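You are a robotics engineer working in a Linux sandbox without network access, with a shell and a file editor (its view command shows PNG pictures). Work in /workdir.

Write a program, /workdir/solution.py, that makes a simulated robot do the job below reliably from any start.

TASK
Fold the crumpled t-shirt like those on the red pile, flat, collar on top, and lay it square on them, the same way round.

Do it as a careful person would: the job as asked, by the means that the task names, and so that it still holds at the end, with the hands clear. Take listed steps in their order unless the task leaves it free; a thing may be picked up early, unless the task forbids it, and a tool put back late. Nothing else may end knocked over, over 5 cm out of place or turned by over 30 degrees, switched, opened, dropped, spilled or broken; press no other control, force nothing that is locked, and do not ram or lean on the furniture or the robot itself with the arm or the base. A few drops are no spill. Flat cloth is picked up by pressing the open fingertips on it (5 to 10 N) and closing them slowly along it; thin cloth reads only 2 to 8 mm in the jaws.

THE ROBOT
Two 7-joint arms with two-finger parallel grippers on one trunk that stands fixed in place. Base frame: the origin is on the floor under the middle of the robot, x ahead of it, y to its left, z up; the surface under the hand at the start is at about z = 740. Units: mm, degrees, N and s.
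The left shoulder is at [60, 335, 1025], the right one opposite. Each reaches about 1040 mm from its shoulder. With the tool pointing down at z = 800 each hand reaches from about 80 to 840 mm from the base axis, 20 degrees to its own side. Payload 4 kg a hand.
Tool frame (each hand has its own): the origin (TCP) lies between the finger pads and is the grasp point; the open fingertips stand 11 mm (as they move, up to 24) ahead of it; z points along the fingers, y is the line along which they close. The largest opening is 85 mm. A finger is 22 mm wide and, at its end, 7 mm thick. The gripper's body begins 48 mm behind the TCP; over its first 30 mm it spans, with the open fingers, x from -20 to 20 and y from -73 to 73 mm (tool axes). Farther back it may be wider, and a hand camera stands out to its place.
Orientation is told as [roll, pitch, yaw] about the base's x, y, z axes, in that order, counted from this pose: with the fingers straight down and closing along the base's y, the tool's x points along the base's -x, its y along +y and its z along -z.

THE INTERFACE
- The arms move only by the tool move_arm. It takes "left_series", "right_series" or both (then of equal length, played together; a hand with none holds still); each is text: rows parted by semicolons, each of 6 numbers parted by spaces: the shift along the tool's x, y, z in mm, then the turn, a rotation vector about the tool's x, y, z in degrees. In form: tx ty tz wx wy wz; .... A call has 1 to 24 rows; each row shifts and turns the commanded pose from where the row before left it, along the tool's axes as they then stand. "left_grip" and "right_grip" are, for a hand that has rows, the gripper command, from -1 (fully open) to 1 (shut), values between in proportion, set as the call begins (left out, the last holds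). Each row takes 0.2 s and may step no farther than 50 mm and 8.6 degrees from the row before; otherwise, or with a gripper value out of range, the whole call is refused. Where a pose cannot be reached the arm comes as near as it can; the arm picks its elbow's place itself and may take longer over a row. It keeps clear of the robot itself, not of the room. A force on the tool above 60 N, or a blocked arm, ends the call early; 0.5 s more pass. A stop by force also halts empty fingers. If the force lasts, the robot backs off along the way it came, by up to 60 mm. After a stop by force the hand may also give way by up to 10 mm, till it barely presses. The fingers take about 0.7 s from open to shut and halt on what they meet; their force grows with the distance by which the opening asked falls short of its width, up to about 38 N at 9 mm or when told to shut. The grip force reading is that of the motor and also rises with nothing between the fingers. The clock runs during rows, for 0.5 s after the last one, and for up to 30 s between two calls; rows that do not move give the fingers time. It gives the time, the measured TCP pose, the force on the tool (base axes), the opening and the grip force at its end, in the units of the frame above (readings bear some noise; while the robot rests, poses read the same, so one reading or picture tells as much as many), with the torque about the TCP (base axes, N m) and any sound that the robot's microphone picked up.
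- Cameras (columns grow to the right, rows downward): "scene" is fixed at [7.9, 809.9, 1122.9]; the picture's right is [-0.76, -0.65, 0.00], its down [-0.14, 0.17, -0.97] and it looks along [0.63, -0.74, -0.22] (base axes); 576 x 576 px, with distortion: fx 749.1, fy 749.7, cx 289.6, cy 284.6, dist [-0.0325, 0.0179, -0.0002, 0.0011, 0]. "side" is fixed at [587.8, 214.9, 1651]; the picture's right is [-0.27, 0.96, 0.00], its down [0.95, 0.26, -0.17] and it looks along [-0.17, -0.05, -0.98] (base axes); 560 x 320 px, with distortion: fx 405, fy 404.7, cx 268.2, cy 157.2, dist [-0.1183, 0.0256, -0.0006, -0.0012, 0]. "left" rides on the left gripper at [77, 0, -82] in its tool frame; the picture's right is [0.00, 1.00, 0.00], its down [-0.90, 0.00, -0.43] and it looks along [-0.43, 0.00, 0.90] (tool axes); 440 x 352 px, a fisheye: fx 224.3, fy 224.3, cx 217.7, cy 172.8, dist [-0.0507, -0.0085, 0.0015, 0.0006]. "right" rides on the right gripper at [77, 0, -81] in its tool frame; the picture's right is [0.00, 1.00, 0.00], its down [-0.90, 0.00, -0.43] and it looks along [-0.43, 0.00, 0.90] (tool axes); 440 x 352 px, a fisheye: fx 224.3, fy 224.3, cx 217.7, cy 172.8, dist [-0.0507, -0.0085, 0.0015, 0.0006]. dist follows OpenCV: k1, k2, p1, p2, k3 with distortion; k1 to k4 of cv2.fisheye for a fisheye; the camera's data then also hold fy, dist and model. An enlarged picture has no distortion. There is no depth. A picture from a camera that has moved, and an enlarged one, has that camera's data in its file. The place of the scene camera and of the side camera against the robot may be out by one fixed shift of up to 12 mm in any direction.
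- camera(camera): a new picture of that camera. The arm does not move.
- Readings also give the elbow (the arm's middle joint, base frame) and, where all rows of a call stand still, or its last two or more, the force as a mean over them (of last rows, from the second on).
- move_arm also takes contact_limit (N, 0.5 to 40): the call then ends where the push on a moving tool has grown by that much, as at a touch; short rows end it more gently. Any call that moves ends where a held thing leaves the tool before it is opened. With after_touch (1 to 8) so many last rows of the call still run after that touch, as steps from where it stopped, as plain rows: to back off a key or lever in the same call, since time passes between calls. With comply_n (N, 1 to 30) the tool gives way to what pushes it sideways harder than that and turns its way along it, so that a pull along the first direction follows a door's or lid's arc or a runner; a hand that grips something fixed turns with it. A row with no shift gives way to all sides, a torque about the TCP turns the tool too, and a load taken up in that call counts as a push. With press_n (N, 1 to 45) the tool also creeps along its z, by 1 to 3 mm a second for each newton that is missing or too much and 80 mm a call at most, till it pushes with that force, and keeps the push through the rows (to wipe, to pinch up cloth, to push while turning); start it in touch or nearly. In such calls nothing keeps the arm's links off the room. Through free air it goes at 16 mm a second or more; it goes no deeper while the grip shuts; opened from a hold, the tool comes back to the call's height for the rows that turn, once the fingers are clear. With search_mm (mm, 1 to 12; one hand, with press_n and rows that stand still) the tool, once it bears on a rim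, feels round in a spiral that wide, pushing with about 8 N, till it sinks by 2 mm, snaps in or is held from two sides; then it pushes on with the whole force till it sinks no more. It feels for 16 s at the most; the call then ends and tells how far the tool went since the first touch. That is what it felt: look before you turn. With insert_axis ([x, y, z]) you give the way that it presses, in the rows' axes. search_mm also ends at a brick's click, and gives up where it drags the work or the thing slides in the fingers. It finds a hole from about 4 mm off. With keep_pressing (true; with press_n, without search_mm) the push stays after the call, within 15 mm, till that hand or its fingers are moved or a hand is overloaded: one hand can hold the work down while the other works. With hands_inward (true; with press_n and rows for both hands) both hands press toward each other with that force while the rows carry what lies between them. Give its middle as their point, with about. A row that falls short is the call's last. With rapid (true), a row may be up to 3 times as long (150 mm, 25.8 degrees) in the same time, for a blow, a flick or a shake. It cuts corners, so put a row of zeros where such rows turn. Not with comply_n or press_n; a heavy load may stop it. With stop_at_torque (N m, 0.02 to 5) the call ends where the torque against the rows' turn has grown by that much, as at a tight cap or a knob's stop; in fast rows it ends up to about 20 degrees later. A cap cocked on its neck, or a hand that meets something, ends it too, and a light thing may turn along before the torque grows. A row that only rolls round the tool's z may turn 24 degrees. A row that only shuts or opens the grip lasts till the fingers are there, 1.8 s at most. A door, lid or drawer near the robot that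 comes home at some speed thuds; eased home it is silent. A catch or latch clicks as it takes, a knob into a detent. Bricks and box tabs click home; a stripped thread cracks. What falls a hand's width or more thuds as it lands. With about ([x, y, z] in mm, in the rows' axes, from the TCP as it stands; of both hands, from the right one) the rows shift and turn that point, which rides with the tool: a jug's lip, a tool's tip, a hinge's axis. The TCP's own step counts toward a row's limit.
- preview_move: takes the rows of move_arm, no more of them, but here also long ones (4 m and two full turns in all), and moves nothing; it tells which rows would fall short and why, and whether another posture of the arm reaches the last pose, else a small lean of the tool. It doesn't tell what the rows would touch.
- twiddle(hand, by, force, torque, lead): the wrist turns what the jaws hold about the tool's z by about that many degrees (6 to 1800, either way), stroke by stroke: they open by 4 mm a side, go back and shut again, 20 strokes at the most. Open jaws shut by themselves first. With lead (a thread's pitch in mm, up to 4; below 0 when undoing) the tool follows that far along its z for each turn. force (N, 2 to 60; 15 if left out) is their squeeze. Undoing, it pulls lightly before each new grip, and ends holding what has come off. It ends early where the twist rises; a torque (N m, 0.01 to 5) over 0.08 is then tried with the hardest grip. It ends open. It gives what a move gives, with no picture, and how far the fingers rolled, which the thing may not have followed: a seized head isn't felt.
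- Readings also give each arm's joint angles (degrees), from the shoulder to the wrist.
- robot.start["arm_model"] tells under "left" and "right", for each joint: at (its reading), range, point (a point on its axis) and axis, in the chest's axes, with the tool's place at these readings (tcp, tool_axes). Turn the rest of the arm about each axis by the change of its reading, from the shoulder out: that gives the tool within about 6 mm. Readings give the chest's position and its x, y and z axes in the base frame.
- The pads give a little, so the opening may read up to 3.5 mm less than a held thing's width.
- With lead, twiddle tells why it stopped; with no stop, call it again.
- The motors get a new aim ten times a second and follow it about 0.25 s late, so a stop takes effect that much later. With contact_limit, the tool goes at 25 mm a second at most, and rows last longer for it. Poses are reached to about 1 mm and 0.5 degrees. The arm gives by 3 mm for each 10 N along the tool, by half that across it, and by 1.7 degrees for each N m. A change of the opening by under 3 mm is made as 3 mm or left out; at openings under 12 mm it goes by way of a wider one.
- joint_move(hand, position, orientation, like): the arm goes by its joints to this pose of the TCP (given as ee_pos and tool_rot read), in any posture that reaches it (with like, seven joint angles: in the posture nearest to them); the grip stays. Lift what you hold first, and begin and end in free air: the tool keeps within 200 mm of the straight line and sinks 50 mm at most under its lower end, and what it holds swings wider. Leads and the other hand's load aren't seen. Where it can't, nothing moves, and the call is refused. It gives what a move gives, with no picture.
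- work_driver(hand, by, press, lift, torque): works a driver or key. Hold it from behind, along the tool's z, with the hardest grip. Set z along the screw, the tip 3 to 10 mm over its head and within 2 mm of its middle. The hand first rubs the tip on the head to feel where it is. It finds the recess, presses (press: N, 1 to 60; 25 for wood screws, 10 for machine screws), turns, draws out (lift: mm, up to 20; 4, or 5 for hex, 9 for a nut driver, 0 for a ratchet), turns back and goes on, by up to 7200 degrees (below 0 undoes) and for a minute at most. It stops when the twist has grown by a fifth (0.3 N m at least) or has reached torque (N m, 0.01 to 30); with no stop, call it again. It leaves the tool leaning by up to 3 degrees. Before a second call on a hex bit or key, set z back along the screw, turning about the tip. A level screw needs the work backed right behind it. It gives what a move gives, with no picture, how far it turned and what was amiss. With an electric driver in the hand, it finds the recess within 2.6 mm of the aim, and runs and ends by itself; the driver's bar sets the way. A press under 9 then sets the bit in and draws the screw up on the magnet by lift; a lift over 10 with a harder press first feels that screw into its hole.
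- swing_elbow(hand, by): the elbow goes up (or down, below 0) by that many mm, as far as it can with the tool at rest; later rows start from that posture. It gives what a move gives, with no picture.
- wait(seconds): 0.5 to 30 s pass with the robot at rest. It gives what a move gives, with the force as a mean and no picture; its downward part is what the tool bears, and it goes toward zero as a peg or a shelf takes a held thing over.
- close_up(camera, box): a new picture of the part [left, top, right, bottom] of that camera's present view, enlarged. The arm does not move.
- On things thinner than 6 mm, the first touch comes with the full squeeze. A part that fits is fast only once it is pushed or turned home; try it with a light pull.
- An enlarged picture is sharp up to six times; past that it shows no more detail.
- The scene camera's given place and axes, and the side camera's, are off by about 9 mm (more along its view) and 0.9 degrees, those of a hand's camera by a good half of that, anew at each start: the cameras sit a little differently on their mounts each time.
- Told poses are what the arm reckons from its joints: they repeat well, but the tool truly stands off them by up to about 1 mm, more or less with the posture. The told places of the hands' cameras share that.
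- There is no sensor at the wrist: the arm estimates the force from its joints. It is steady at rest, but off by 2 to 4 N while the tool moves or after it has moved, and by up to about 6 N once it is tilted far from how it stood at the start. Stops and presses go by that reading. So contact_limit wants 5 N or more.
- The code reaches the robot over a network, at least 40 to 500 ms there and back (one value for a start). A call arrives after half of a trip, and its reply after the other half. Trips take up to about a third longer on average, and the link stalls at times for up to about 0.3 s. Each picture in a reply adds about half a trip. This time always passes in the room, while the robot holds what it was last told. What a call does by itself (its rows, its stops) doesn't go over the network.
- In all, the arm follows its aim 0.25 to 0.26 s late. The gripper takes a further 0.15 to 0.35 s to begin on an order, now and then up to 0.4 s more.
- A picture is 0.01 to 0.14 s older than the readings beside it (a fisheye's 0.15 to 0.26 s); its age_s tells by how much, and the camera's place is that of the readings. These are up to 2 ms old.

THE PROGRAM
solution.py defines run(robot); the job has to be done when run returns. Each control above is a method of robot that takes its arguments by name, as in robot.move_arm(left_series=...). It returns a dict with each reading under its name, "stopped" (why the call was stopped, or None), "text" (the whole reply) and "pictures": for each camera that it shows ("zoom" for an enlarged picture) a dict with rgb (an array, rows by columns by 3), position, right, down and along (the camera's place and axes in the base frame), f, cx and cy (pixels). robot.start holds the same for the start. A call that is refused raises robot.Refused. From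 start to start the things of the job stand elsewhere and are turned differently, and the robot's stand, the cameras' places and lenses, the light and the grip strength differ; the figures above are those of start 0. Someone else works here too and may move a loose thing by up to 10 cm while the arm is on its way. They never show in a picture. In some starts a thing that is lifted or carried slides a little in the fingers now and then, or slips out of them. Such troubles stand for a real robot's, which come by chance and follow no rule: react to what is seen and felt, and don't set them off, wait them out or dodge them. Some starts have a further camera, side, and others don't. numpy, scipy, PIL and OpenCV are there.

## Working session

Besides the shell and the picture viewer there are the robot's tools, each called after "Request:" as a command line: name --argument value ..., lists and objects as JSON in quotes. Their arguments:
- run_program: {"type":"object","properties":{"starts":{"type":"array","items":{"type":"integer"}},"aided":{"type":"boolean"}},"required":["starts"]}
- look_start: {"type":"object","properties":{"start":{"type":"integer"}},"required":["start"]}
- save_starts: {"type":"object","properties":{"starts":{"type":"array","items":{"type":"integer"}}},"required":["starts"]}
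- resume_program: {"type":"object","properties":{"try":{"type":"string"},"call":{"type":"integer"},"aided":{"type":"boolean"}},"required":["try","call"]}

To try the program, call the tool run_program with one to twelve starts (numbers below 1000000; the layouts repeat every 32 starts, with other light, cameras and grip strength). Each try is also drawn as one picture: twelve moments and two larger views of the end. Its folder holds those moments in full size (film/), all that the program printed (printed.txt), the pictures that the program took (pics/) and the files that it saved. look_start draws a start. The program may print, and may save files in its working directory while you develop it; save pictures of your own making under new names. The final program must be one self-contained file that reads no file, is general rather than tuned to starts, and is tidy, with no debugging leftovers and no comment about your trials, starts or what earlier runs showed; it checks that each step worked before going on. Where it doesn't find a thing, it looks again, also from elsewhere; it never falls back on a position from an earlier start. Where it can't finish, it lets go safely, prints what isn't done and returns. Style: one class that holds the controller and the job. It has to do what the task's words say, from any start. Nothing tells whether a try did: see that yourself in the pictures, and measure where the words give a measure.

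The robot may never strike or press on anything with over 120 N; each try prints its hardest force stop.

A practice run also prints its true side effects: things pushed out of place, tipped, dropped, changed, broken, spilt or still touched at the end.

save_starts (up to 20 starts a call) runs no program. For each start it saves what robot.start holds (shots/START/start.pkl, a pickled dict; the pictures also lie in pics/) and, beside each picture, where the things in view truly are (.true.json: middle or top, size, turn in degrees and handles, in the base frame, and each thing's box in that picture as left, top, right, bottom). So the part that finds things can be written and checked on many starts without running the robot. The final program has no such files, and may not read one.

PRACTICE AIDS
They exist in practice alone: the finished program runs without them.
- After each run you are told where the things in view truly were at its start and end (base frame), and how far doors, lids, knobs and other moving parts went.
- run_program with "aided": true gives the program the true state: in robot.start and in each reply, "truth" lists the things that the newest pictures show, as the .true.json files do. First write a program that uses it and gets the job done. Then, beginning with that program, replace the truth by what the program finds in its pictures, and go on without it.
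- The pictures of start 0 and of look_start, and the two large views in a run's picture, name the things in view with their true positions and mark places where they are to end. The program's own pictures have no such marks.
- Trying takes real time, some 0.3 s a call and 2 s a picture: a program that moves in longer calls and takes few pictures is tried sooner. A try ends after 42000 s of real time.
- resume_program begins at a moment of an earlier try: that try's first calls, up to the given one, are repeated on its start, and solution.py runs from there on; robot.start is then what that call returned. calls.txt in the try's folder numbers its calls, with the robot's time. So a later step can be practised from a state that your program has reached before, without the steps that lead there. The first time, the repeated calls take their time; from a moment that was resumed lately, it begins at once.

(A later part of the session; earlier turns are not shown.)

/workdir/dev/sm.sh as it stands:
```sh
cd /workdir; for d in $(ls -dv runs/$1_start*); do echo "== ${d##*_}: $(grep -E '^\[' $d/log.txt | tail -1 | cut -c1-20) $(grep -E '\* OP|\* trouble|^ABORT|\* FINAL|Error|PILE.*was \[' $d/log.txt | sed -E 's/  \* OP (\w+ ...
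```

```bash
cd /workdir; cat dev/src/b_see.py; cat dev/src/y_dev.py; cat dev/exp.py; cat dev/mk.sh
```

```text
# The shirt, in a frame at its collar

HALF_OUTLINE = np.array([(0, 12), (25, 10), (51, 0), (75, 15), (130, 41), (185, 69), (243, 104),
                         (196, 180), (160, 178), (157, 435)], float)
OUTLINE = mirrored(HALF_OUTLINE)
HALF_BODY, SHIRT_LENGTH = HALF_OUTLINE[-1]
SHOULDER_SEAM, SLEEVE_TIP, PRINT_MIDDLE = np.array([165.0, 59.0]), HALF_OUTLINE[6], np.array([0.0, 124.0])


def tucked(points, left, right, hem=SHIRT_LENGTH):
    """Outline points as they lie once all that is beyond these lines is folded away."""
    x = np.clip(points[:, 0], -right, left)
    top = np.interp(np.abs(x), *HALF_OUTLINE[:7].T)
    return np.stack([x, np.clip(points[:, 1], top, hem)], -1)


def packet_outline(width, depth):
    """The outline of a folded shirt."""
    shoulder = (width / 2, np.interp(width / 2, *HALF_OUTLINE[:7].T))
    return mirrored([*HALF_OUTLINE[:4], shoulder, (width / 2, depth - 6), (width / 2 - 6, depth)])


# Pictures. Top views have GRID millimetres a pixel, x up and y to the left, from this corner.

GRID, CORNER, VIEW_SHAPE = 2.0, np.array([1100.0, 1100.0]), (500, 1050)


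def to_table(cells):
    return CORNER - GRID * np.asarray(cells, float)


def to_cells(points):
    return (CORNER - np.asarray(points, float)) / GRID


VIEW_POINTS = to_table(np.moveaxis(np.indices(VIEW_SHAPE), 0, -1))


def project(picture, points):
    """Pixels of points in the base frame; those out of sight get negative ones."""
    d = points - np.asarray(picture["position"])
    x, y, z = (d @ np.asarray(picture[axis]) for axis in ("right", "down", "along"))
    if picture.get("model") == "fisheye":
        radius = np.hypot(x, y) + 1e-9
        angle = np.arctan2(radius, z)
        scale = angle * np.polyval([*picture["dist"][::-1], 1], angle ** 2) / radius
        hidden = angle > 1.3
    else:
        scale, hidden = 1 / np.maximum(z, 1e-6), z <= 0
    pixels = np.stack([x * scale * picture["f"] + picture["cx"],
                       y * scale * picture.get("fy", picture["f"]) + picture["cy"]], -1)
    pixels[hidden] = -1e4
    return pixels


def top_view(picture, height):
    """The picture as it falls on a level plane; black where it shows nothing."""
    pixels = project(picture, np.dstack([VIEW_POINTS, np.full(VIEW_SHAPE, height)])).astype(np.float32)
    return cv2.remap(np.ascontiguousarray(picture["rgb"]), pixels[..., 0], pixels[..., 1], cv2.INTER_LINEAR)


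def regions(mask, least):
    """The connected parts of a mask that cover so many square millimetres, the largest first."""
    labels, count = ndimage.label(mask)
    sizes = np.bincount(labels.ravel(), minlength=count + 1)[1:] * GRID ** 2
    return [labels == k + 1 for k in np.argsort(-sizes) if sizes[k] >= least]


def area(mask):
    return mask.sum() * GRID ** 2


def middle(mask):
    return VIEW_POINTS[mask].mean(0)


def filled(polygon):
    mask = np.zeros(VIEW_SHAPE, np.uint8)
    cv2.fillPoly(mask, [np.round(to_cells(polygon)[:, ::-1] * 16).astype(np.int32)], 1, shift=4)
    return mask > 0


def grown(mask, by):
    return cv2.distanceTransform((~mask).astype(np.uint8), cv2.DIST_L2, 5) <= by / GRID


def contour(mask):
    """The outer edge of a mask's largest part, anticlockwise, in steps of 4 mm."""
    found = cv2.findContours(mask.astype(np.uint8), cv2.RETR_EXTERNAL, cv2.CHAIN_APPROX_NONE)[0]
    points = to_table(max(found, key=cv2.contourArea)[:, 0, ::-1])
    points = ndimage.gaussian_filter1d(points, 1, axis=0, mode="wrap")
    return resample(points if cv2.contourArea(points.astype(np.float32), True) > 0 else points[::-1], 4)


def edge_distance(mask):
    """A function that gives the distance of table points from the mask's edge, negative inside."""
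    inside = mask.astype(np.uint8)
    field = cv2.distanceTransform(1 - inside, cv2.DIST_L2, 5) - cv2.distanceTransform(inside, cv2.DIST_L2, 5)
    field = GRID * (field - np.sign(field) / 2)
    return lambda points: ndimage.map_coordinates(field, np.moveaxis(to_cells(points), -1, 0), order=1, mode="nearest")


def red_mask(image):
    r, g, b = np.moveaxis(cv2.GaussianBlur(image.astype(np.float32), (0, 0), 0.8), -1, 0)
    return (r > 1.55 * g + 5) & (r > 1.4 * b + 5)


def cloth_and_print(view):
    """Where a top view shows cloth, and where the white print on it."""
    red = red_mask(view)
    holes = ndimage.binary_fill_holes(red) & ~red
    for gap in regions(holes, 5000):
        holes &= ~gap
    bright = view[..., 1] > (1.7 * np.median(view[..., 1][red]) if red.any() else 0)
    return red | holes, holes & bright


def shirt_and_pile(view, white):
    """The shirt with this print in a top view, and what shows of the pile under it, which is of a deeper red."""
    stack = max(regions(cloth_and_print(view)[0], 0), key=lambda part: area(part & grown(white, 20)))
    r, g, b = np.moveaxis(cv2.GaussianBlur(view.astype(np.float32), (0, 0), 0.8), -1, 0)
    pallor = (g + b) / (r + 1)
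    bare = ndimage.binary_opening(stack & (pallor < 0.86 * np.median(pallor[stack])))
    shirt = ndimage.binary_fill_holes(regions(stack & ~grown(bare, 6), 0)[0])
    return shirt, bare & ~shirt


def unevenness(view, mask):
    """How much the shade of the cloth varies over a few centimetres, as it does at creases."""
    shade, weight = np.log(view[..., 0] + 5.0), mask.astype(float)
    fine, coarse = (ndimage.gaussian_filter(shade * weight, blur)[mask] / ndimage.gaussian_filter(weight, blur)[mask]
                    for blur in (2, 10))
    return np.std(fine - coarse)


def find_edge(views, inside, axis, sign, span):
    """The coordinate at which the table ends, going from a point on it along one base axis.

    span is the range of the other coordinate over which the edge is looked for.
    """
    first, last = np.sort((CORNER[1 - axis] - np.array(span)) / GRID).astype(int)
    steps = []
    for view in views:
        shade = np.log(cv2.GaussianBlur(view.astype(np.float32), (0, 0), 1.5) + 8)
        step = np.abs(np.roll(shade, 4, axis) - np.roll(shade, -4, axis)).max(-1)
        steps.append(np.where(grown(red_mask(view), 40) | grown(view.max(-1) == 0, 16), 0, step))
    profile = np.percentile(np.moveaxis(np.max(steps, 0), axis, 0)[:, max(first, 0):last], 30, axis=1)
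    cells = np.arange(int(to_cells(inside)[axis]), 4 if sign > 0 else len(profile) - 5, -sign)
    found = np.flatnonzero(profile[cells] > 0.06)
    cells = cells[found[0]:found[0] + 9] if len(found) else cells[-1:]
    return CORNER[axis] - GRID * cells[profile[cells].argmax()]


def mount_errors(sightings):
    """How each hand's camera truly sits, from views of one point.

    A sighting is a hand, its tool's axes, its camera's told place and a point on the line of
    sight. Returns a shift and a turn for each hand, the point, and the largest misfit.
    """
    spread = np.array([3, 3, 3, 0.3, 0.3, 0.3])

    def misfit(p):
        errors = []
        for hand, axes, position, seen in sightings:
            mount = p[3:].reshape(2, 6)[HANDS.index(hand)] * spread
            ray = Rotation.from_rotvec(axes @ mount[3:], degrees=True).apply(seen - position)
            errors += list(np.cross(p[:3] - position - axes @ mount[:3], ray / length(ray)))
        return np.r_[errors, p[3:]]

    fit = optimize.least_squares(misfit, np.r_[sightings[0][3], np.zeros(12)])
    return dict(zip(HANDS, fit.x[3:].reshape(2, 6) * spread)), fit.x[:3], np.abs(fit.fun[:-12]).max()


def robust_fit(misfit, start, leeway):
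    """Fits a frame and further lengths, these within a leeway, heeding outliers less and less."""
    room = np.r_[[np.inf] * 3, [leeway] * (len(start) - 3)]
    bounds = start - room, start + room
    for scale in (12, 3):
        start = optimize.least_squares(misfit, start, bounds=bounds, loss="cauchy", f_scale=scale,
                                       x_scale=[1, 1, 0.3] + [1] * (len(start) - 3)).x
    return start


def fit_packet(mask, centre, headings):
    """Frame, width and depth of the folded shirt round that place, and the fit's mean error."""
    distance, size = edge_distance(mask), np.array([180.0, 220.0])
    points = resample(packet_outline(*size), 6)

    def misfit(p):
        return np.r_[distance(place(p[:3], points * p[3:] / size)), 0.3 * (p[3:] - size)]

    fits = [robust_fit(misfit, np.r_[centre + size[1] / 2 * unit(a), a, size], 80) for a in headings]
    return min(((p[:3], p[3:], np.minimum(np.abs(misfit(p)), 8).mean()) for p in fits), key=lambda fit: fit[2])


def find_pile(view, near=None):
    """The best fit of a folded shirt round any print in the view (or near a place), or None."""
    cloth, white = cloth_and_print(view)
    fits = []
    for part in regions(grown(white, 12), 3000):
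        centre = middle(part & white)
        if near is None or length(centre - near) < 170:
            up = fit_packet(cloth, centre, range(0, 180, 30))[0][2]
            ways = [fit_packet(cloth, centre, [wrap(up + turn)]) for turn in (0, 90, 180, 270)]
            fits.append(min(ways, key=lambda fit: fit[2] + length(place(fit[0], PRINT_MIDDLE) - centre) / 25))
    return min((fit for fit in fits if fit[2] < 4), key=lambda fit: fit[2], default=None)


def fit_outline(mask, frame, lines, visible):
    """Fits the shirt's outline to the mask; lines holds the fold line of each tucked side.

    Returns the frame, the shirt's length, the lines, and the errors along the visible part of the body.
    """
    distance, points = edge_distance(mask), resample(OUTLINE, 8)
    start = np.r_[frame, SHIRT_LENGTH - 10, list(lines.values())]

    def outline(p):
        limit = {1: 999, -1: 999, **dict(zip(lines, p[4:]))}
        return tucked(points + (points[:, 1:] > 400) * [0, 20], limit[1], limit[-1], p[3])

    def misfit(p):
        return np.r_[distance(place(p[:3], outline(p))) * weight, 0.1 * (p - start)[3:]]

    weight = visible(place(frame, outline(start))) * np.where(np.abs(outline(start)[:, 0]) > HALF_BODY + 8, 0.4, 1)
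    p = robust_fit(misfit, start, 45)
    return p[:3], p[3], dict(zip(lines, p[4:])), np.abs(misfit(p))[:len(points)][weight == 1]


def corners(edge):
    """The indices of a contour's outward corners, and by how many degrees it turns at each point."""
    turn = wrap(heading(np.roll(edge, -9, 0) - edge) - heading(edge - np.roll(edge, 9, 0)))
    return np.flatnonzero((turn > 45) & (turn == ndimage.maximum_filter1d(turn, 15, mode="wrap"))), turn


def find_hem(mask, frame=None):
    """The hem's corners, the shirt's left one first, if it lies stretched out (about as in that frame); else None."""
    edge, distance = contour(mask), edge_distance(mask)
    best, found = 1.0, None
    for i, j in itertools.permutations(corners(edge)[0], 2):
        width, up = length(edge[j] - edge[i]), heading(edge[j] - edge[i]) + 90
        if 250 < width < 340 and (j - i) % len(edge) * 4 < 1.25 * width and (frame is None or abs(wrap(up - frame[2])) < 45):
            bow = distance(np.linspace(edge[i], edge[j], 24)[2:-2])
            sides = [edge[(i - 32) % len(edge)] - edge[(i - 8) % len(edge)],
                     edge[(j + 32) % len(edge)] - edge[(j + 8) % len(edge)]]
            slant = np.abs(wrap(heading(np.array(sides)) - up)).max()
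            score = max(bow.max() / 18, -bow.min() / 22, slant / 22, abs(width - 2 * HALF_BODY) / 64)
            if score < best:
                best, found = score, edge[[i, j]]
    return found


def find_pinch(mask, tip, yaw=None):
    """For each hand, place and yaw of the pinch nearest to a tip that has both fingertips on the cloth.

    A given yaw is preferred as long as the arm can follow it.
    """
    offsets = np.stack(np.meshgrid(*[np.arange(-90, 91, 3)] * 2, (yaw or 0) + np.arange(0, 180, 15)), -1).reshape(-1, 3)
    frames = offsets + np.r_[tip, 0]
    fingers = place(frames[:, None], mirrored([(19, -8), (19, 8)]))
    cost = length(offsets[:, :2]) + 2 * np.maximum(edge_distance(mask)(fingers) + 4, 0).sum(-1)
    if yaw is not None:
        cost += 14 * np.abs(unit(frames[:, 2] - yaw)[:, 1])
    places = np.c_[frames[:, :2], np.zeros(len(frames))]
    return {hand: frames[(cost + np.minimum(3 * effort({hand: places}, {hand: frames[:, 2]}), 35)).argmin()]
            for hand in HANDS}


import time,os,re,builtins,pickle,traceback,sys
np.set_printoptions(suppress=True,precision=1,linewidth=200)
def log(*a):
    with open('log.txt','a') as f: builtins.print(*a,file=f)
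KEEP=('mounts','edges','pile','pile_size','pile_top','shirt_place','calls','held','shirt_length')
class Dev(ShirtFolder):
    limit=9000; again=False
    def __init__(s,robot):
        super().__init__(robot); s.t0=time.time(); s.n=0; s.calls=0; s.view=None; s.finals=0; s.known={}
        m=re.search(r'start(\d+)',os.getcwd()); s.id=int(m.group(1)) if m else -1
    def vary(s): pass
    def par(s): return f't{s.taper} a{s.apart} l{s.land} n{s.narrow}'
    def inspect(s):
        r=super().inspect(); s.shots=[s.last[1]]; t=s.truth(); s.finals+=1
        log('  * FINAL',s.finals,{k[-10:]:round(float(v),2) for k,v in r.items()},'pile',s.pile,s.pile_size,round(s.pile_top),'par',s.par())
        s.view=top_view(s.shots[0],s.pile_top+15); s.c=s.pile_middle; s.n+=1
        cv2.polylines(s.view,[to_cells(place(s.pile,packet_outline(*s.pile_size)))[:,::-1].round().astype(np.int32)],True,(0,255,0)); s.save(); s.view=None
        hand='left' if s.pile_middle[1]>0 else 'right'
        try:
            for turn in (SIDE[hand]*-80,):
                d=s.bearing(hand,s.pile_middle)+turn
                s.travel({hand:np.r_[s.pile_middle-230*unit(d),TABLE+160,d+180,-42,0]},rest=2); w=s.picture(hand)
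                q=project(w,np.c_[s.pile_middle+170*unit(np.arange(0,360,30)),np.tile([TABLE,TABLE+90],6)]); b=np.r_[np.clip(q.min(0),0,(440,352)),np.clip(q.max(0),0,(440,352))]
                s.shots.append(s.picture(hand,[int(v) for v in b]))
                s.rise([hand]); s.move({hand:[s.pose(hand)+[0,0,150,0,0,0]]})
        except Trouble as e: log('side view',e)
        s.park()
        pickle.dump({k:getattr(s,k) for k in KEEP+('shots',)}|{'truth':t,'r':r},open(f'final{s.finals}.pkl','wb'))
        s.vary()
        if s.again and time.time()-s.t0>s.limit-2600: log('ABORT done'); raise SystemExit
        return {'again':2} if s.again else r
    def fitted(s,shirt,frame,lines):
        r=super().fitted(shirt,frame,lines); log(f'  * fit {r[0]} { {k:round(float(v)) for k,v in r[2].items()} } len {r[1]:.0f} body {np.percentile(r[3],[50,70,90,100])} print {area(s.white):.0f}',within(r[0],middle(s.white)) if s.white.any() else ''); return r
    def can_fold(s,frame):
        r=super().can_fold(frame); log('  * can_fold',r); return r
    def fold_sides(s,frame):
        s.strip=super().fold_sides(frame); log('  * PACKET',s.n,s.strip,s.par()); return s.strip
    def recover(s,trouble): log(f'  * trouble {trouble}'); return super().recover(trouble)
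    def call(s,control,**kw):
        r=super().call(control,**kw); s.calls+=1; l=s.state
        if control in('camera','close_up'): return r
        if control=='preview_move':
            if 'fall short' in r['text']: log('      preview',r['text'][:250])
            return r
        if time.time()-s.t0>s.limit: log('ABORT time'); raise SystemExit
        st=[f.name for f in traceback.extract_stack()[:-1] if f.filename==traceback.extract_stack()[-1].filename and f.name not in('run','work','move','<genexpr>')]
        n=max([v.count(';')+1 for k,v in kw.items() if k.endswith('series')]+[0])
        log(f"[{time.time()-s.t0:5.0f}] #{s.calls} t={l['t']:.1f} {'>'.join(st[-3:])} {n}r {(l['stopped'] or '')[:90]}",*[f"{h[0].upper()}{s.pose(h).round().astype(int).tolist()} F{l[h+'_ft_force']} w{l[h+'_width']} q{np.round(l[h+'_joint angles']).astype(int).tolist()}".replace(', ',',') for h in HANDS if h+'_series' in kw or kw.get('hand')==h])
        for ln in r['text'].split('\n'):
            if not re.match(r'(t:|left_|right_|chest|left joints|right joints|stop)',ln): log('      !',ln[:200])
        return r
    def truth(s):
        t=s.state.get('truth')
        if t is None: return None
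        if isinstance(t,dict): t=t['things']
        out=None
        for x in t:
            if 'lies_open' in x: log('   truth',{k:v for k,v in x.items() if k not in('name','box')}); out=x
            elif 'yaw' in x:
                k=x['centre'][2]>760; v=np.r_[x['centre'][:2],x['yaw']]
                if k not in s.known or np.abs(v-s.known[k]).max()>2: log('  * PILE',k,v,'was',s.known.get(k)); s.known[k]=v
        return out
    def see_shirt(s,height=3):
        shirt,white=super().see_shirt(height); s.white=white; t=s.truth(); s.n+=1
        s.view=top_view(s.seen[1],743); s.c=middle(shirt) if shirt.any() else s.pile_middle; s.save()
        pickle.dump({k:getattr(s,k) for k in KEEP}|{'pic':s.seen[1],'truth':t},open(f's{s.n:02d}.pkl','wb'))
        log(f'  * SEE {s.n} at call {s.calls} area {area(shirt):.0f} print {area(white):.0f}'); return shirt,white
    def save(s):
        c=to_cells(s.c).astype(int)+200
        cv2.imwrite(f'c{s.n:02d}.png',np.pad(s.view,((200,200),(200,200),(0,0)))[c[0]-160:c[0]+160,c[1]-160:c[1]+160,::-1])
    def pinch(s,plans,opening,thickness=0):
        plan=plans[0] if plans else {}
        fr=[(f.f_code.co_name,f.f_locals) for f,_ in traceback.walk_stack(sys._getframe())]
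        op=[('hem' if v['by_hem'] else 'shoulders') if n=='lay_flat' else 'tuck' if n=='fold_sides' else n for n,v in fr if n in('take_back','draw_out','spread','lay_flat','turn_over','fold_sides')]
        op=op[-1].replace('fold_in_','') if op else 'stack'; log('  * OP',op,s.last_lay,s.par())
        if s.view is not None:
            for h,p in plan.items():
                a,b=(tuple(int(v) for v in to_cells(p[1][:2]+k*opening/2*unit(p[1][3]+90))[::-1]) for k in(1,-1))
                cv2.line(s.view,a,b,(0,255,0) if h=='left' else (0,160,255),2)
            c=to_cells(s.c).astype(int); cv2.putText(s.view,op,(int(c[1])-145,int(c[0])+152),0,0.6,(0,0,255),2); s.save()
        return super().pinch(plans,opening,thickness)
    def plans_for(s,tracks,give,drift=LOOSE_DRIFT):
        r=super().plans_for(tracks,give,drift); log(f'      plan {list(tracks)} {r[0][1]:.1f} {r[0][2]:.1f}'); return r
    def look(s,*a,**k):
        s.last=super().look(*a,**k)
        if a[1]==320: s.seen=s.last
        return s.last
def guarded(f):
    def run(robot):
        try: f(robot)
        except (Exception,SystemExit): log(traceback.format_exc())
    return run
class Exp(Dev):
    limit=9500; again=True
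    def vary(s):
        s.land=(20,35)[(s.id+s.finals)%2]; s.narrow=(4,7)[(s.id//2)%2]
@guarded
def run(robot):
    e=Exp(robot); e.vary(); log(e.work())
cd /workdir; cat dev/src/*.py ${1:-dev/exp.py} > solution.py; python3 -m py_compile solution.py; date
```

```bash
cd /workdir; ls runs | tail -30; ls dev; sh dev/sm.sh 030 | head -150
```

```text
028_start27
028_start3
028_start4
028_start6
028_start7
028_start9
029_start32
029_start33
029_start34
029_start36
029_start38
029_start39
029_start41
029_start42
029_start47
029_start51
029_start55
029_start59
030_start35
030_start46
030_start48
030_start49
030_start50
030_start52
030_start54
030_start56
030_start57
030_start58
030_start61
030_start91
E.pkl
af.py
al.py
base0.py
base1.py
ch.py
ch2.py
dry.py
ed.py
exp.py
exp011.py
exp012.py
exp013.py
exp015.py
fake.py
fin.py
geo.py
hs.py
kin.py
l27.py
lab.py
labbase.py
lay.py
layouts.pkl
lg.py
lib.py
lr.sh
mk.sh
mkl.sh
mont.py
ov0.png
ov1.png
ov2.png
ov2.py
ov3.png
overview.py
pl.py
pl2.py
rough.py
seq.py
show.sh
sl.py
sm.sh
smoke.py
solution020.py
src
src016
src019
src020
src026
src029
src030
src_old
st.py
sz.py
t.py
t2.py
tab.png
thin.py
tk.py
v.png
v1.png
v2.png
zs.py
== start35: [ 8176] #372 t=1091. strip sp sp hem sh hem [!the cloth slipped from the fingers] sp sp hem sh strip sp sp hem sh tuck tuck stack FINAL ABORT done 
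== start46: [ 9499] #500 t=1294. strip sp sp hem sp hem tuck tuck stack FINAL take_back sp sp sp sp strip sp sp sp hem turn hem sh hem tuck ABORT time 
== start48: [ 7742] #390 t=992.8 strip sp sp sp hem tuck tuck stack FINAL take_back sp [!the cloth slipped from the fingers] sp sp sp hem sh tuck tuck stack FINAL ABORT done 
== start49: [ 7962] #366 t=1014. strip sp sp sp sp hem turn hem tuck tuck stack FINAL take_back sp hem sh tuck tuck stack FINAL ABORT done 
== start50: [ 8436] #413 t=1184. strip sp sp sp hem tuck tuck stack FINAL take_back sp sp sp sp hem turn hem tuck tuck stack FINAL ABORT done 
== start52: [ 9493] #457 t=1334. strip sp sp [!the cloth slipped from the fingers] strip sp sp hem strip sp sp sp hem sh [!the cloth slipped from the fingers] strip sp sp hem turn sp [!the cloth slipped from the fingers] sp sp hem turn hem ABORT time 
== start54: [ 9500] #502 t=1430. strip sp sp sp sp strip sp sp sp hem sh tuck tuck stack FINAL take_back sp [!the cloth slipped from the fingers] sp sp hem turn hem sh hem tuck tuck stack ABORT time 
== start56: [ 8468] #389 t=1193. strip sp sp sp sp hem turn sh tuck tuck stack FINAL take_back sp hem sh hem tuck tuck stack FINAL ABORT done 
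== start57: [ 9466] #471 t=1317. strip [!the cloth slipped from the fingers] strip sp sp sp hem sh tuck tuck stack FINAL take_back sp hem tuck tuck stack FINAL take_back sp sp hem sp [!the cloth slipped from the fingers] sp sp hem ABORT time 
== start58: [ 8062] #372 t=998.5 strip sp sp sp hem tuck tuck [!a side didn't fold under neatly] strip sp [!the cloth slipped from the fingers] sp sp [!the cloth slipped from the fingers] sp sp hem sh tuck tuck stack FINAL ABORT done 
== start61: [ 8629] #440 t=1168. strip sp sp sp sp strip sp sp sp hem tuck tuck stack FINAL take_back sp sp sp hem sh tuck tuck stack FINAL ABORT done 
== start91: [ 9497] #530 t=1428. strip sp sp sp hem turn hem tuck tuck stack FINAL take_back sp hem tuck tuck stack FINAL take_back sp [!the cloth slipped from the fingers] sp hem sp hem sp [!the cloth slipped from the fingers] sp sp [!the arms can't lay the shirt out] [!the arms can't lay the shirt out] strip ABORT time 
```

```bash
cd /workdir; grep -h -B4 "trouble the cloth slipped" runs/030_*/log.txt | cut -c1-330 | sed 's/ q\[[^]]*\]//g'; echo; grep -h "hang_and_lay.*as was asked" runs/030_*/log.txt | sed 's/ q\[[^]]*\]//g' | grep -v "touch_down\|lay_down\|smooth_down" | cut -c1-330
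```

```text
[ 2972] #126 t=359.7 pinch>pinch>grip 1r  L[280,375,742,125,23,0] F[-1.8,-0.6,6.4] w3.1 R[414,165,742,-58,-17,0] F[-2.1,0.4,5.5] w4.8
[ 3039] #127 t=364.4 take_step>lay_flat>hang_and_lay 16r  L[690,521,1182,98,21,-18] F[0.3,-0.2,-0.8] w2.9 R[773,301,1180,-98,-48,51] F[-1.8,3.0,-1.8] w4.3
[ 3071] #128 t=366.4 take_step>lay_flat>hang_and_lay 1r  L[682,548,1183,99,21,-17] F[1.9,-4.0,-0.9] w2.9 R[780,275,1183,-97,-50,49] F[-1.8,5.1,-0.6] w4.3
[ 3130] #129 t=370.0 lay_flat>hang_and_lay>smooth_down 14r stopped in row 14 (right hand): the held thing left the tool; the commanded pose is now th L[278,401,768,113,19,13] F[2.1,1.2,-0.8] w2.9 R[381,126,767,-72,-21,3] F[-3.3,0.8,-0.7] w0.0
  * trouble the cloth slipped from the fingers
--
[ 4009] #221 t=516.0 pinch>pinch>touch_down 6r  L[462,86,744,15,0,-1] F[-0.5,0.9,10.5] w33.2 R[404,-213,743,60,0,0] F[0.0,1.4,6.8] w32.3
[ 4176] #222 t=521.5 pinch>pinch>grip 1r  L[463,85,745,15,0,0] F[1.5,-1.3,10.0] w4.8 R[403,-213,744,60,0,0] F[-2.0,2.0,9.4] w5.2
[ 4248] #223 t=524.6 take_step>spread>hang_and_lay 11r  L[355,89,1098,26,0,0] F[1.3,-1.5,-1.2] w4.8 R[357,-199,1100,71,0,0] F[0.1,0.5,1.3] w4.3
[ 4301] #224 t=527.1 take_step>spread>hang_and_lay 2r stopped in row 2 (left hand): the force on the tool changed by as much as was asked; the c L[355,126,1101,27,0,0] F[1.7,-1.5,-0.7] w4.8 R[356,-236,1101,71,0,0] F[-0.1,-0.7,1.2] w0.0
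  * trouble the cloth slipped from the fingers
--
[ 1284] #75 t=167.3 pinch>pinch>touch_down 6r  L[829,314,741,30,11,0] F[0.8,-0.9,3.8] w31.6 R[673,85,741,14,4,0] F[-1.3,-1.6,4.0] w31.6
[ 1465] #76 t=173.0 pinch>pinch>grip 1r  L[829,313,742,30,10,0] F[0.1,-1.1,4.3] w4.8 R[674,84,742,14,4,0] F[-0.9,-1.6,4.3] w4.8
[ 1606] #77 t=177.7 take_step>spread>hang_and_lay 15r  L[450,241,1102,65,6,1] F[-0.2,0.5,0.1] w3.2 R[448,-22,1101,55,6,-10] F[-1.3,0.6,0.2] w4.4
[ 1697] #78 t=181.2 take_step>spread>hang_and_lay 3r stopped in row 3 (right hand): the held thing left the tool; the commanded pose is now the L[448,316,1102,64,6,1] F[0.7,-0.9,0.4] w3.2 R[448,-96,1102,55,6,-9] F[-1.4,1.4,1.5] w0.0
  * trouble the cloth slipped from the fingers
--
[ 5747] #255 t=698.0 pinch>pinch>touch_down 6r  L[740,112,741,-2,5,0] F[0.4,-0.5,2.4] w32.4 R[456,112,741,-3,7,0] F[-1.3,-0.1,5.1] w32.4
[ 5857] #256 t=703.8 pinch>pinch>grip 1r  L[740,112,741,-2,5,0] F[0.2,0.3,2.8] w4.4 R[457,112,742,-2,7,0] F[-0.6,-0.3,5.1] w4.8
[ 5946] #257 t=708.1 take_step>lay_flat>hang_and_lay 18r  L[417,173,1118,97,1,2] F[1.0,-1.9,-0.1] w4.0 R[461,-93,1116,97,6,-5] F[-0.6,0.3,1.1] w4.0
[ 5974] #258 t=710.4 take_step>lay_flat>hang_and_lay 1r stopped in row 1 (right hand): the held thing left the tool; the commanded pose is now the L[411,199,1118,97,1,2] F[0.1,-0.2,0.3] w4.0 R[467,-119,1117,97,7,-5] F[-1.3,-0.2,1.4] w0.0
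  * trouble the cloth slipped from the fingers
--
[ 7982] #361 t=1009.2 pinch>pinch>touch_down 6r  L[917,164,746,-152,-39,0] F[-0.8,0.7,8.0] w32.4 R[647,-51,741,15,2,0] F[-2.0,0.1,5.9] w32.4
[ 8063] #362 t=1014.9 pinch>pinch>grip 1r  L[918,165,746,-152,-40,0] F[-0.9,2.1,8.8] w7.2 R[648,-51,742,15,2,0] F[-1.9,1.2,5.3] w3.6
[ 8121] #363 t=1019.7 take_step>spread>hang_and_lay 15r  L[451,273,1104,-101,-4,3] F[-0.3,0.4,1.2] w6.4 R[448,-53,1100,67,4,-3] F[-1.1,-0.9,0.9] w3.6
[ 8157] #364 t=1022.9 take_step>spread>hang_and_lay 2r stopped in row 2 (left hand): the held thing left the tool; the commanded pose is now the  L[448,336,1103,-100,-4,3] F[1.3,-0.9,0.4] w0.0 R[449,-116,1103,67,4,-3] F[-1.2,0.0,0.1] w3.6
  * trouble the cloth slipped from the fingers
--
[ 6658] #315 t=833.4 hang_and_lay>pinch>pinch 1r  L[453,272,794,-105,0,0] F[-0.5,1.9,-2.2] w32.0 R[318,6,794,90,0,0] F[-1.0,-1.0,-0.4] w32.0
[ 6681] #316 t=836.2 pinch>pinch>touch_down 6r  L[453,272,743,-105,0,0] F[1.2,0.8,8.4] w32.0 R[320,6,743,90,0,0] F[-1.1,-1.2,9.4] w32.5
[ 6805] #317 t=842.0 pinch>pinch>grip 1r  L[453,272,743,-105,0,0] F[-1.1,0.6,8.5] w2.1 R[321,7,744,90,0,0] F[-0.9,-0.1,10.9] w6.0
[ 6826] #318 t=843.2 take_step>spread>hang_and_lay 10r stopped in row 3 (left hand): the held thing left the tool; the commanded pose is now the  L[449,269,830,-105,0,0] F[-0.7,2.3,-0.8] w0.0 R[322,12,829,90,0,0] F[0.5,-1.1,-1.0] w3.6
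  * trouble the cloth slipped from the fingers
--
[   63] #37 t=69.1 draw_out>pinch>pinch 1r  L[477,370,794,-105,1,0] F[0.9,1.2,0.0] w32.0
[   99] #38 t=72.1 pinch>pinch>touch_down 6r  L[477,370,743,-105,1,0] F[-1.6,0.0,8.8] w32.4
[  220] #39 t=77.9 pinch>pinch>grip 1r  L[478,370,744,-105,1,0] F[-0.4,1.3,10.3] w4.3
[  259] #40 t=79.6 take_step>draw_out>lay_down 24r stopped in row 4 (left hand): the held thing left the tool; the commanded pose is now the  L[488,314,859,-106,1,2] F[-0.2,1.4,-0.4] w0.0
  * trouble the cloth slipped from the fingers
--
[ 8642] #423 t=1181.3 hang_and_lay>pinch>pinch 1r  R[617,271,757,83,24,0] F[-0.3,-1.1,-0.2] w32.0
[ 8660] #424 t=1182.9 pinch>pinch>touch_down 2r  R[618,275,743,83,25,0] F[-0.1,-2.9,4.7] w32.0
[ 8688] #425 t=1185.2 pinch>pinch>grip 1r  R[618,276,744,83,25,0] F[1.5,-0.9,6.1] w1.4
[ 8720] #426 t=1188.7 take_step>spread>hang_and_lay 13r  L[261,439,1099,74,0,0] F[0.5,0.3,0.5] w4.3 R[264,206,1099,56,9,-1] F[1.1,-0.1,-0.5] w0.4
  * trouble the cloth slipped from the fingers
--
[ 3500] #181 t=459.0 pinch>pinch>touch_down 6r  L[463,-32,742,-45,0,0] F[0.7,2.0,7.3] w32.1 R[746,-298,744,30,-1,0] F[-3.0,-0.2,4.7] w32.1
[ 3667] #182 t=464.6 pinch>pinch>grip 1r  L[463,-32,743,-45,1,0] F[1.0,0.4,5.4] w8.1 R[747,-297,746,30,0,0] F[-1.3,2.0,6.3] w6.5
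[ 3744] #183 t=467.9 take_step>spread>hang_and_lay 13r  L[362,1,1100,-82,-1,0] F[0.9,0.4,-0.4] w6.5 R[425,-363,1099,-6,-2,-1] F[-1.7,1.0,0.2] w5.1
[ 3781] #184 t=470.6 take_step>spread>hang_and_lay 1r stopped in row 1 (right hand): the held thing left the tool; the commanded pose is now the L[353,42,1102,-82,0,0] F[0.6,1.2,0.0] w6.5 R[432,-401,1104,-7,-2,-1] F[-1.3,1.9,-1.7] w0.0
  * trouble the cloth slipped from the fingers
--
[ 4646] #222 t=566.8 pinch>pinch>touch_down 6r  L[544,-124,742,30,0,0] F[1.1,1.3,3.3] w32.1 R[827,-316,744,19,9,0] F[-2.4,-1.2,6.0] w32.4
[ 4739] #223 t=572.4 pinch>pinch>grip 1r  L[544,-125,743,30,0,0] F[1.7,0.5,5.1] w4.9 R[828,-316,745,20,9,0] F[-1.0,1.1,6.2] w7.3
[ 4791] #224 t=576.4 take_step>spread>hang_and_lay 16r  L[364,-20,1100,-16,0,0] F[2.9,0.2,-0.4] w4.1 R[418,-340,1099,-28,-5,19] F[0.5,-0.4,0.9] w5.7
[ 4839] #225 t=579.3 take_step>spread>hang_and_lay 2r stopped in row 2 (right hand): the held thing left the tool; the commanded pose is now the L[353,40,1104,-16,0,0] F[1.5,2.3,0.3] w4.1 R[432,-399,1102,-28,-6,19] F[-1.2,0.0,-0.7] w0.0
  * trouble the cloth slipped from the fingers
--
[ 7036] #370 t=947.2 pinch>pinch>touch_down 6r  L[603,575,743,-116,0,0] F[-0.7,-1.4,4.3] w31.9 R[463,272,742,46,4,0] F[-0.1,0.9,3.5] w32.9
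[ 7110] #371 t=952.8 pinch>pinch>grip 1r  L[603,576,744,-116,0,0] F[-0.1,-1.9,5.8] w1.9 R[464,272,743,46,5,0] F[1.6,1.7,4.5] w4.8
[ 7170] #372 t=956.8 take_step>spread>hang_and_lay 12r  L[349,543,1099,-98,0,0] F[-1.0,-1.7,-0.8] w1.9 R[293,234,1098,67,10,-2] F[0.8,1.2,-0.2] w4.8
[ 7210] #373 t=960.1 take_step>spread>hang_and_lay 2r stopped in row 2 (right hand): the held thing left the tool; the commanded pose is now the L[359,610,1102,-97,0,0] F[0.7,-1.7,-0.9] w0.0 R[281,166,1104,67,10,-2] F[-0.3,1.1,-0.2] w1.9
  * trouble the cloth slipped from the fingers
--
[ 8859] #470 t=1259.2 pinch>pinch>touch_down 6r  L[634,439,742,105,0,0] F[-1.5,-2.5,3.2] w32.4 R[721,170,742,69,24,0] F[0.6,0.1,2.7] w32.9
[ 8904] #471 t=1264.9 pinch>pinch>grip 1r  L[635,439,743,105,0,0] F[-1.3,-2.8,4.1] w4.1 R[721,170,742,70,24,0] F[0.2,0.4,3.9] w3.1
[ 8937] #472 t=1269.2 take_step>spread>hang_and_lay 14r  L[294,468,1102,87,0,0] F[0.3,-2.6,-1.1] w3.6 R[296,201,1103,55,11,3] F[0.3,1.5,-1.7] w3.1
[ 8952] #473 t=1271.6 take_step>spread>hang_and_lay 3r stopped in row 2 (left hand): the force on the tool changed by as much as was asked; the c L[295,502,1101,87,0,0] F[1.3,-1.6,-0.7] w0.0 R[295,169,1103,55,11,3] F[0.9,0.6,0.0] w3.1
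  * trouble the cloth slipped from the fingers

[ 1477] #75 t=168.6 take_step>spread>hang_and_lay 2r stopped in row 2 (left hand): the force on the tool changed by as much as was asked; the c L[341,537,1102,-28,0,0] F[-1.3,-3.9,0.4] w4.3 R[272,158,1101,-20,-7,-3] F[-0.6,4.9,0.6] w2.9
[ 2549] #110 t=295.6 take_step>lay_flat>hang_and_lay 2r stopped in row 2 (right hand): the force on the tool changed by as much as was asked; the  L[179,349,1118,-62,0,0] F[1.0,-2.8,-0.1] w4.3 R[337,77,1118,102,18,-4] F[-3.2,3.1,0.4] w4.8
[ 4290] #171 t=484.2 take_step>spread>hang_and_lay 2r stopped in row 2 (left hand): the force on the tool changed by as much as was asked; the c L[259,492,1101,-25,0,0] F[-0.9,-3.0,-2.9] w4.0 R[260,128,1099,-55,3,4] F[-1.3,4.2,1.7] w6.0
[ 1792] #84 t=185.8 take_step>spread>hang_and_lay 2r stopped in row 2 (right hand): the force on the tool changed by as much as was asked; the  L[270,-119,1101,-67,1,0] F[0.3,-0.3,-0.1] w3.5 R[396,-462,1099,-8,1,0] F[-0.8,0.4,-0.1] w3.5
[ 3145] #123 t=291.5 take_step>spread>hang_and_lay 3r stopped in row 3 (left hand): the force on the tool changed by as much as was asked; the c L[328,26,1103,-34,-4,-1] F[1.9,-4.1,1.0] w4.5 R[329,-400,1102,-49,0,0] F[-0.5,5.5,0.8] w4.5
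[ 5660] #259 t=635.6 take_step>spread>hang_and_lay 2r stopped in row 2 (right hand): the force on the tool changed by as much as was asked; the  L[270,-122,1102,-17,0,0] F[1.6,-5.8,1.2] w3.5 R[393,-457,1100,43,0,0] F[-1.2,4.8,-0.2] w3.8
[ 6106] #276 t=679.9 take_step>spread>hang_and_lay 2r stopped in row 2 (right hand): the force on the tool changed by as much as was asked; the  L[267,-113,1102,-48,0,0] F[2.9,-4.4,0.7] w2.4 R[397,-469,1100,12,0,0] F[-1.8,5.2,-0.1] w4.5
[ 6467] #293 t=726.9 take_step>spread>hang_and_lay 2r stopped in row 2 (right hand): the force on the tool changed by as much as was asked; the  L[258,-86,1103,-1,0,0] F[2.1,-5.2,0.5] w4.9 R[406,-493,1102,-76,0,0] F[-2.3,3.4,-0.1] w4.5
[ 6912] #316 t=778.7 take_step>spread>hang_and_lay 2r stopped in row 1 (right hand): the force on the tool changed by as much as was asked; the  L[272,-126,1100,20,0,0] F[1.9,-3.0,-0.9] w4.5 R[393,-454,1099,-71,0,0] F[-3.2,4.7,-0.9] w2.1
[ 7673] #351 t=860.1 take_step>spread>hang_and_lay 2r stopped in row 2 (right hand): the force on the tool changed by as much as was asked; the  L[258,-88,1102,-81,0,0] F[1.4,-3.5,0.0] w2.8 R[404,-492,1102,-66,0,0] F[-2.0,2.5,-0.2] w4.5
[ 8921] #438 t=1100.9 take_step>lay_flat>hang_and_lay 1r stopped in row 1 (right hand): the force on the tool changed by as much as was asked; the  L[688,-44,1183,-90,3,34] F[0.3,-5.6,-2.5] w3.8 R[688,-331,1183,-96,16,18] F[-0.8,4.3,-0.4] w3.8
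[ 4301] #224 t=527.1 take_step>spread>hang_and_lay 2r stopped in row 2 (left hand): the force on the tool changed by as much as was asked; the c L[355,126,1101,27,0,0] F[1.7,-1.5,-0.7] w4.8 R[356,-236,1101,71,0,0] F[-0.1,-0.7,1.2] w0.0
[ 1699] #75 t=173.3 take_step>spread>hang_and_lay 2r stopped in row 2 (left hand): the force on the tool changed by as much as was asked; the c L[379,422,1101,39,-1,0] F[0.5,-5.1,-0.6] w2.3 R[307,25,1102,40,0,0] F[-1.2,4.7,-1.6] w4.1
[ 2735] #109 t=268.7 take_step>spread>hang_and_lay 2r stopped in row 2 (left hand): the force on the tool changed by as much as was asked; the c L[380,423,1103,-76,0,-1] F[0.1,-3.9,-0.2] w3.5 R[309,22,1103,14,0,0] F[1.1,4.0,-0.2] w2.3
[ 4704] #234 t=616.8 take_step>spread>hang_and_lay 2r stopped in row 2 (left hand): the force on the tool changed by as much as was asked; the c L[375,568,1100,82,0,0] F[-0.4,-1.8,-2.8] w4.0 R[247,218,1101,22,3,4] F[0.6,4.1,-0.3] w4.0
[ 5214] #251 t=665.2 take_step>spread>hang_and_lay 3r stopped in row 2 (right hand): the force on the tool changed by as much as was asked; the  L[364,544,1098,7,-1,1] F[0.2,-2.5,-3.6] w3.6 R[255,243,1101,58,7,-10] F[1.3,4.0,-0.4] w4.8
[ 2540] #115 t=266.6 take_step>spread>hang_and_lay 2r stopped in row 2 (right hand): the force on the tool changed by as much as was asked; the  L[448,326,1103,12,1,0] F[0.3,-5.9,-0.7] w3.2 R[448,-105,1103,12,4,1] F[-0.7,3.5,0.3] w4.4
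[ 4656] #206 t=520.7 take_step>spread>hang_and_lay 2r stopped in row 2 (left hand): the force on the tool changed by as much as was asked; the c L[448,332,1101,13,-1,-15] F[0.3,-3.9,-0.1] w2.9 R[447,-111,1103,-32,4,2] F[-0.6,4.5,0.7] w3.6
[ 1569] #77 t=183.0 take_step>spread>hang_and_lay 2r stopped in row 2 (left hand): the force on the tool changed by as much as was asked; the c L[309,161,1102,-24,0,0] F[1.2,-4.9,-0.9] w5.2 R[382,-255,1103,-84,1,0] F[-2.9,3.2,0.4] w7.5
[ 2671] #111 t=276.7 take_step>spread>hang_and_lay 2r stopped in row 2 (right hand): the force on the tool changed by as much as was asked; the  L[308,167,1103,2,0,0] F[1.7,-2.3,0.2] w2.1 R[384,-263,1103,-74,-1,1] F[-1.8,2.4,-0.2] w3.6
[ 3630] #163 t=407.5 take_step>spread>hang_and_lay 2r stopped in row 2 (right hand): the force on the tool changed by as much as was asked; the  L[312,144,1101,-43,0,0] F[1.9,-2.7,-0.5] w3.1 R[379,-240,1103,-61,-1,3] F[-2.1,2.4,0.8] w2.9
[ 1628] #75 t=183.2 take_step>spread>hang_and_lay 2r stopped in row 2 (right hand): the force on the tool changed by as much as was asked; the  L[401,374,1102,3,1,0] F[-1.1,-3.1,0.3] w3.3 R[401,-62,1103,130,-8,-1] F[3.1,5.3,-0.1] w2.3
[ 6197] #269 t=760.1 take_step>spread>hang_and_lay 2r stopped in row 2 (left hand): the force on the tool changed by as much as was asked; the c L[400,378,1103,-95,0,0] F[0.2,-2.3,0.3] w5.0 R[400,-67,1104,-20,1,0] F[2.7,2.1,1.1] w2.3
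[ 1211] #73 t=159.7 take_step>spread>hang_and_lay 2r stopped in row 2 (right hand): the force on the tool changed by as much as was asked; the  L[305,571,1103,39,0,0] F[-1.7,-1.8,-0.4] w2.2 R[231,150,1104,39,1,0] F[-1.0,1.5,-1.2] w4.7
[ 3234] #142 t=398.6 take_step>lay_flat>hang_and_lay 1r stopped in row 1 (right hand): the force on the tool changed by as much as was asked; the  L[275,84,1117,-3,2,4] F[0.8,-2.1,0.1] w2.9 R[591,83,1117,55,42,-22] F[-2.3,-1.0,0.9] w4.0
[ 5394] #250 t=686.1 take_step>spread>hang_and_lay 2r stopped in row 2 (left hand): the force on the tool changed by as much as was asked; the c L[379,626,1102,-49,0,0] F[0.2,-3.1,-1.4] w1.4 R[233,227,1102,87,5,-2] F[0.7,1.1,0.5] w2.5
[ 5738] #267 t=747.7 take_step>lay_flat>hang_and_lay 1r stopped in row 1 (left hand): the force on the tool changed by as much as was asked; the c L[626,564,1183,-62,-9,15] F[1.1,-1.8,-0.9] w3.2 R[771,312,1182,-61,-19,66] F[-3.0,-0.9,0.0] w3.2
[ 7668] #373 t=1026.4 take_step>spread>hang_and_lay 2r stopped in row 2 (left hand): the force on the tool changed by as much as was asked; the c L[302,558,1101,91,0,1] F[0.6,-0.7,0.2] w3.2 R[233,164,1101,-54,2,5] F[-0.3,0.6,0.5] w4.0
[ 8095] #388 t=1069.7 take_step>spread>hang_and_lay 2r stopped in row 2 (right hand): the force on the tool changed by as much as was asked; the  L[301,542,1101,102,0,1] F[-0.2,-1.8,-0.5] w5.0 R[235,179,1099,-3,-1,-2] F[2.0,2.1,-1.9] w4.3
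[ 8415] #405 t=1135.5 take_step>lay_flat>hang_and_lay 2r stopped in row 2 (right hand): the force on the tool changed by as much as was asked; the  L[633,551,1182,-60,-7,16] F[1.4,-0.3,-0.2] w3.2 R[764,325,1180,-55,-8,66] F[-2.0,-1.3,1.9] w4.0
[ 9369] #466 t=1302.5 take_step>spread>hang_and_lay 2r stopped in row 2 (left hand): the force on the tool changed by as much as was asked; the c L[379,625,1102,55,0,0] F[-2.5,-2.5,-1.5] w6.5 R[234,229,1101,101,5,3] F[-0.6,2.6,-0.5] w4.3
[ 1281] #75 t=159.9 take_step>spread>hang_and_lay 2r stopped in row 2 (right hand): the force on the tool changed by as much as was asked; the  L[398,232,1103,-81,0,0] F[0.1,-2.3,0.7] w2.9 R[398,-161,1101,-60,-4,2] F[0.5,4.0,-1.1] w4.3
[ 2441] #112 t=249.6 take_step>spread>hang_and_lay 2r stopped in row 2 (left hand): the force on the tool changed by as much as was asked; the c L[399,225,1102,-73,0,0] F[0.0,-3.0,1.6] w3.6 R[398,-155,1102,35,6,6] F[-0.3,4.7,-1.2] w4.8
[ 5265] #252 t=635.1 take_step>spread>hang_and_lay 2r stopped in row 2 (left hand): the force on the tool changed by as much as was asked; the c L[352,557,1100,10,0,0] F[-1.3,-3.8,-1.6] w4.8 R[286,188,1102,60,11,-4] F[0.5,3.7,-0.9] w4.1
[ 8952] #473 t=1271.6 take_step>spread>hang_and_lay 3r stopped in row 2 (left hand): the force on the tool changed by as much as was asked; the c L[295,502,1101,87,0,0] F[1.3,-1.6,-0.7] w0.0 R[295,169,1103,55,11,3] F[0.9,0.6,0.0] w3.1
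[ 9404] #515 t=1389.5 take_step>spread>hang_and_lay 2r stopped in row 2 (left hand): the force on the tool changed by as much as was asked; the c L[417,534,1102,82,0,1] F[-0.3,-2.8,-1.1] w2.9 R[343,120,1100,34,-3,-3] F[0.6,4.3,-1.5] w2.9
```

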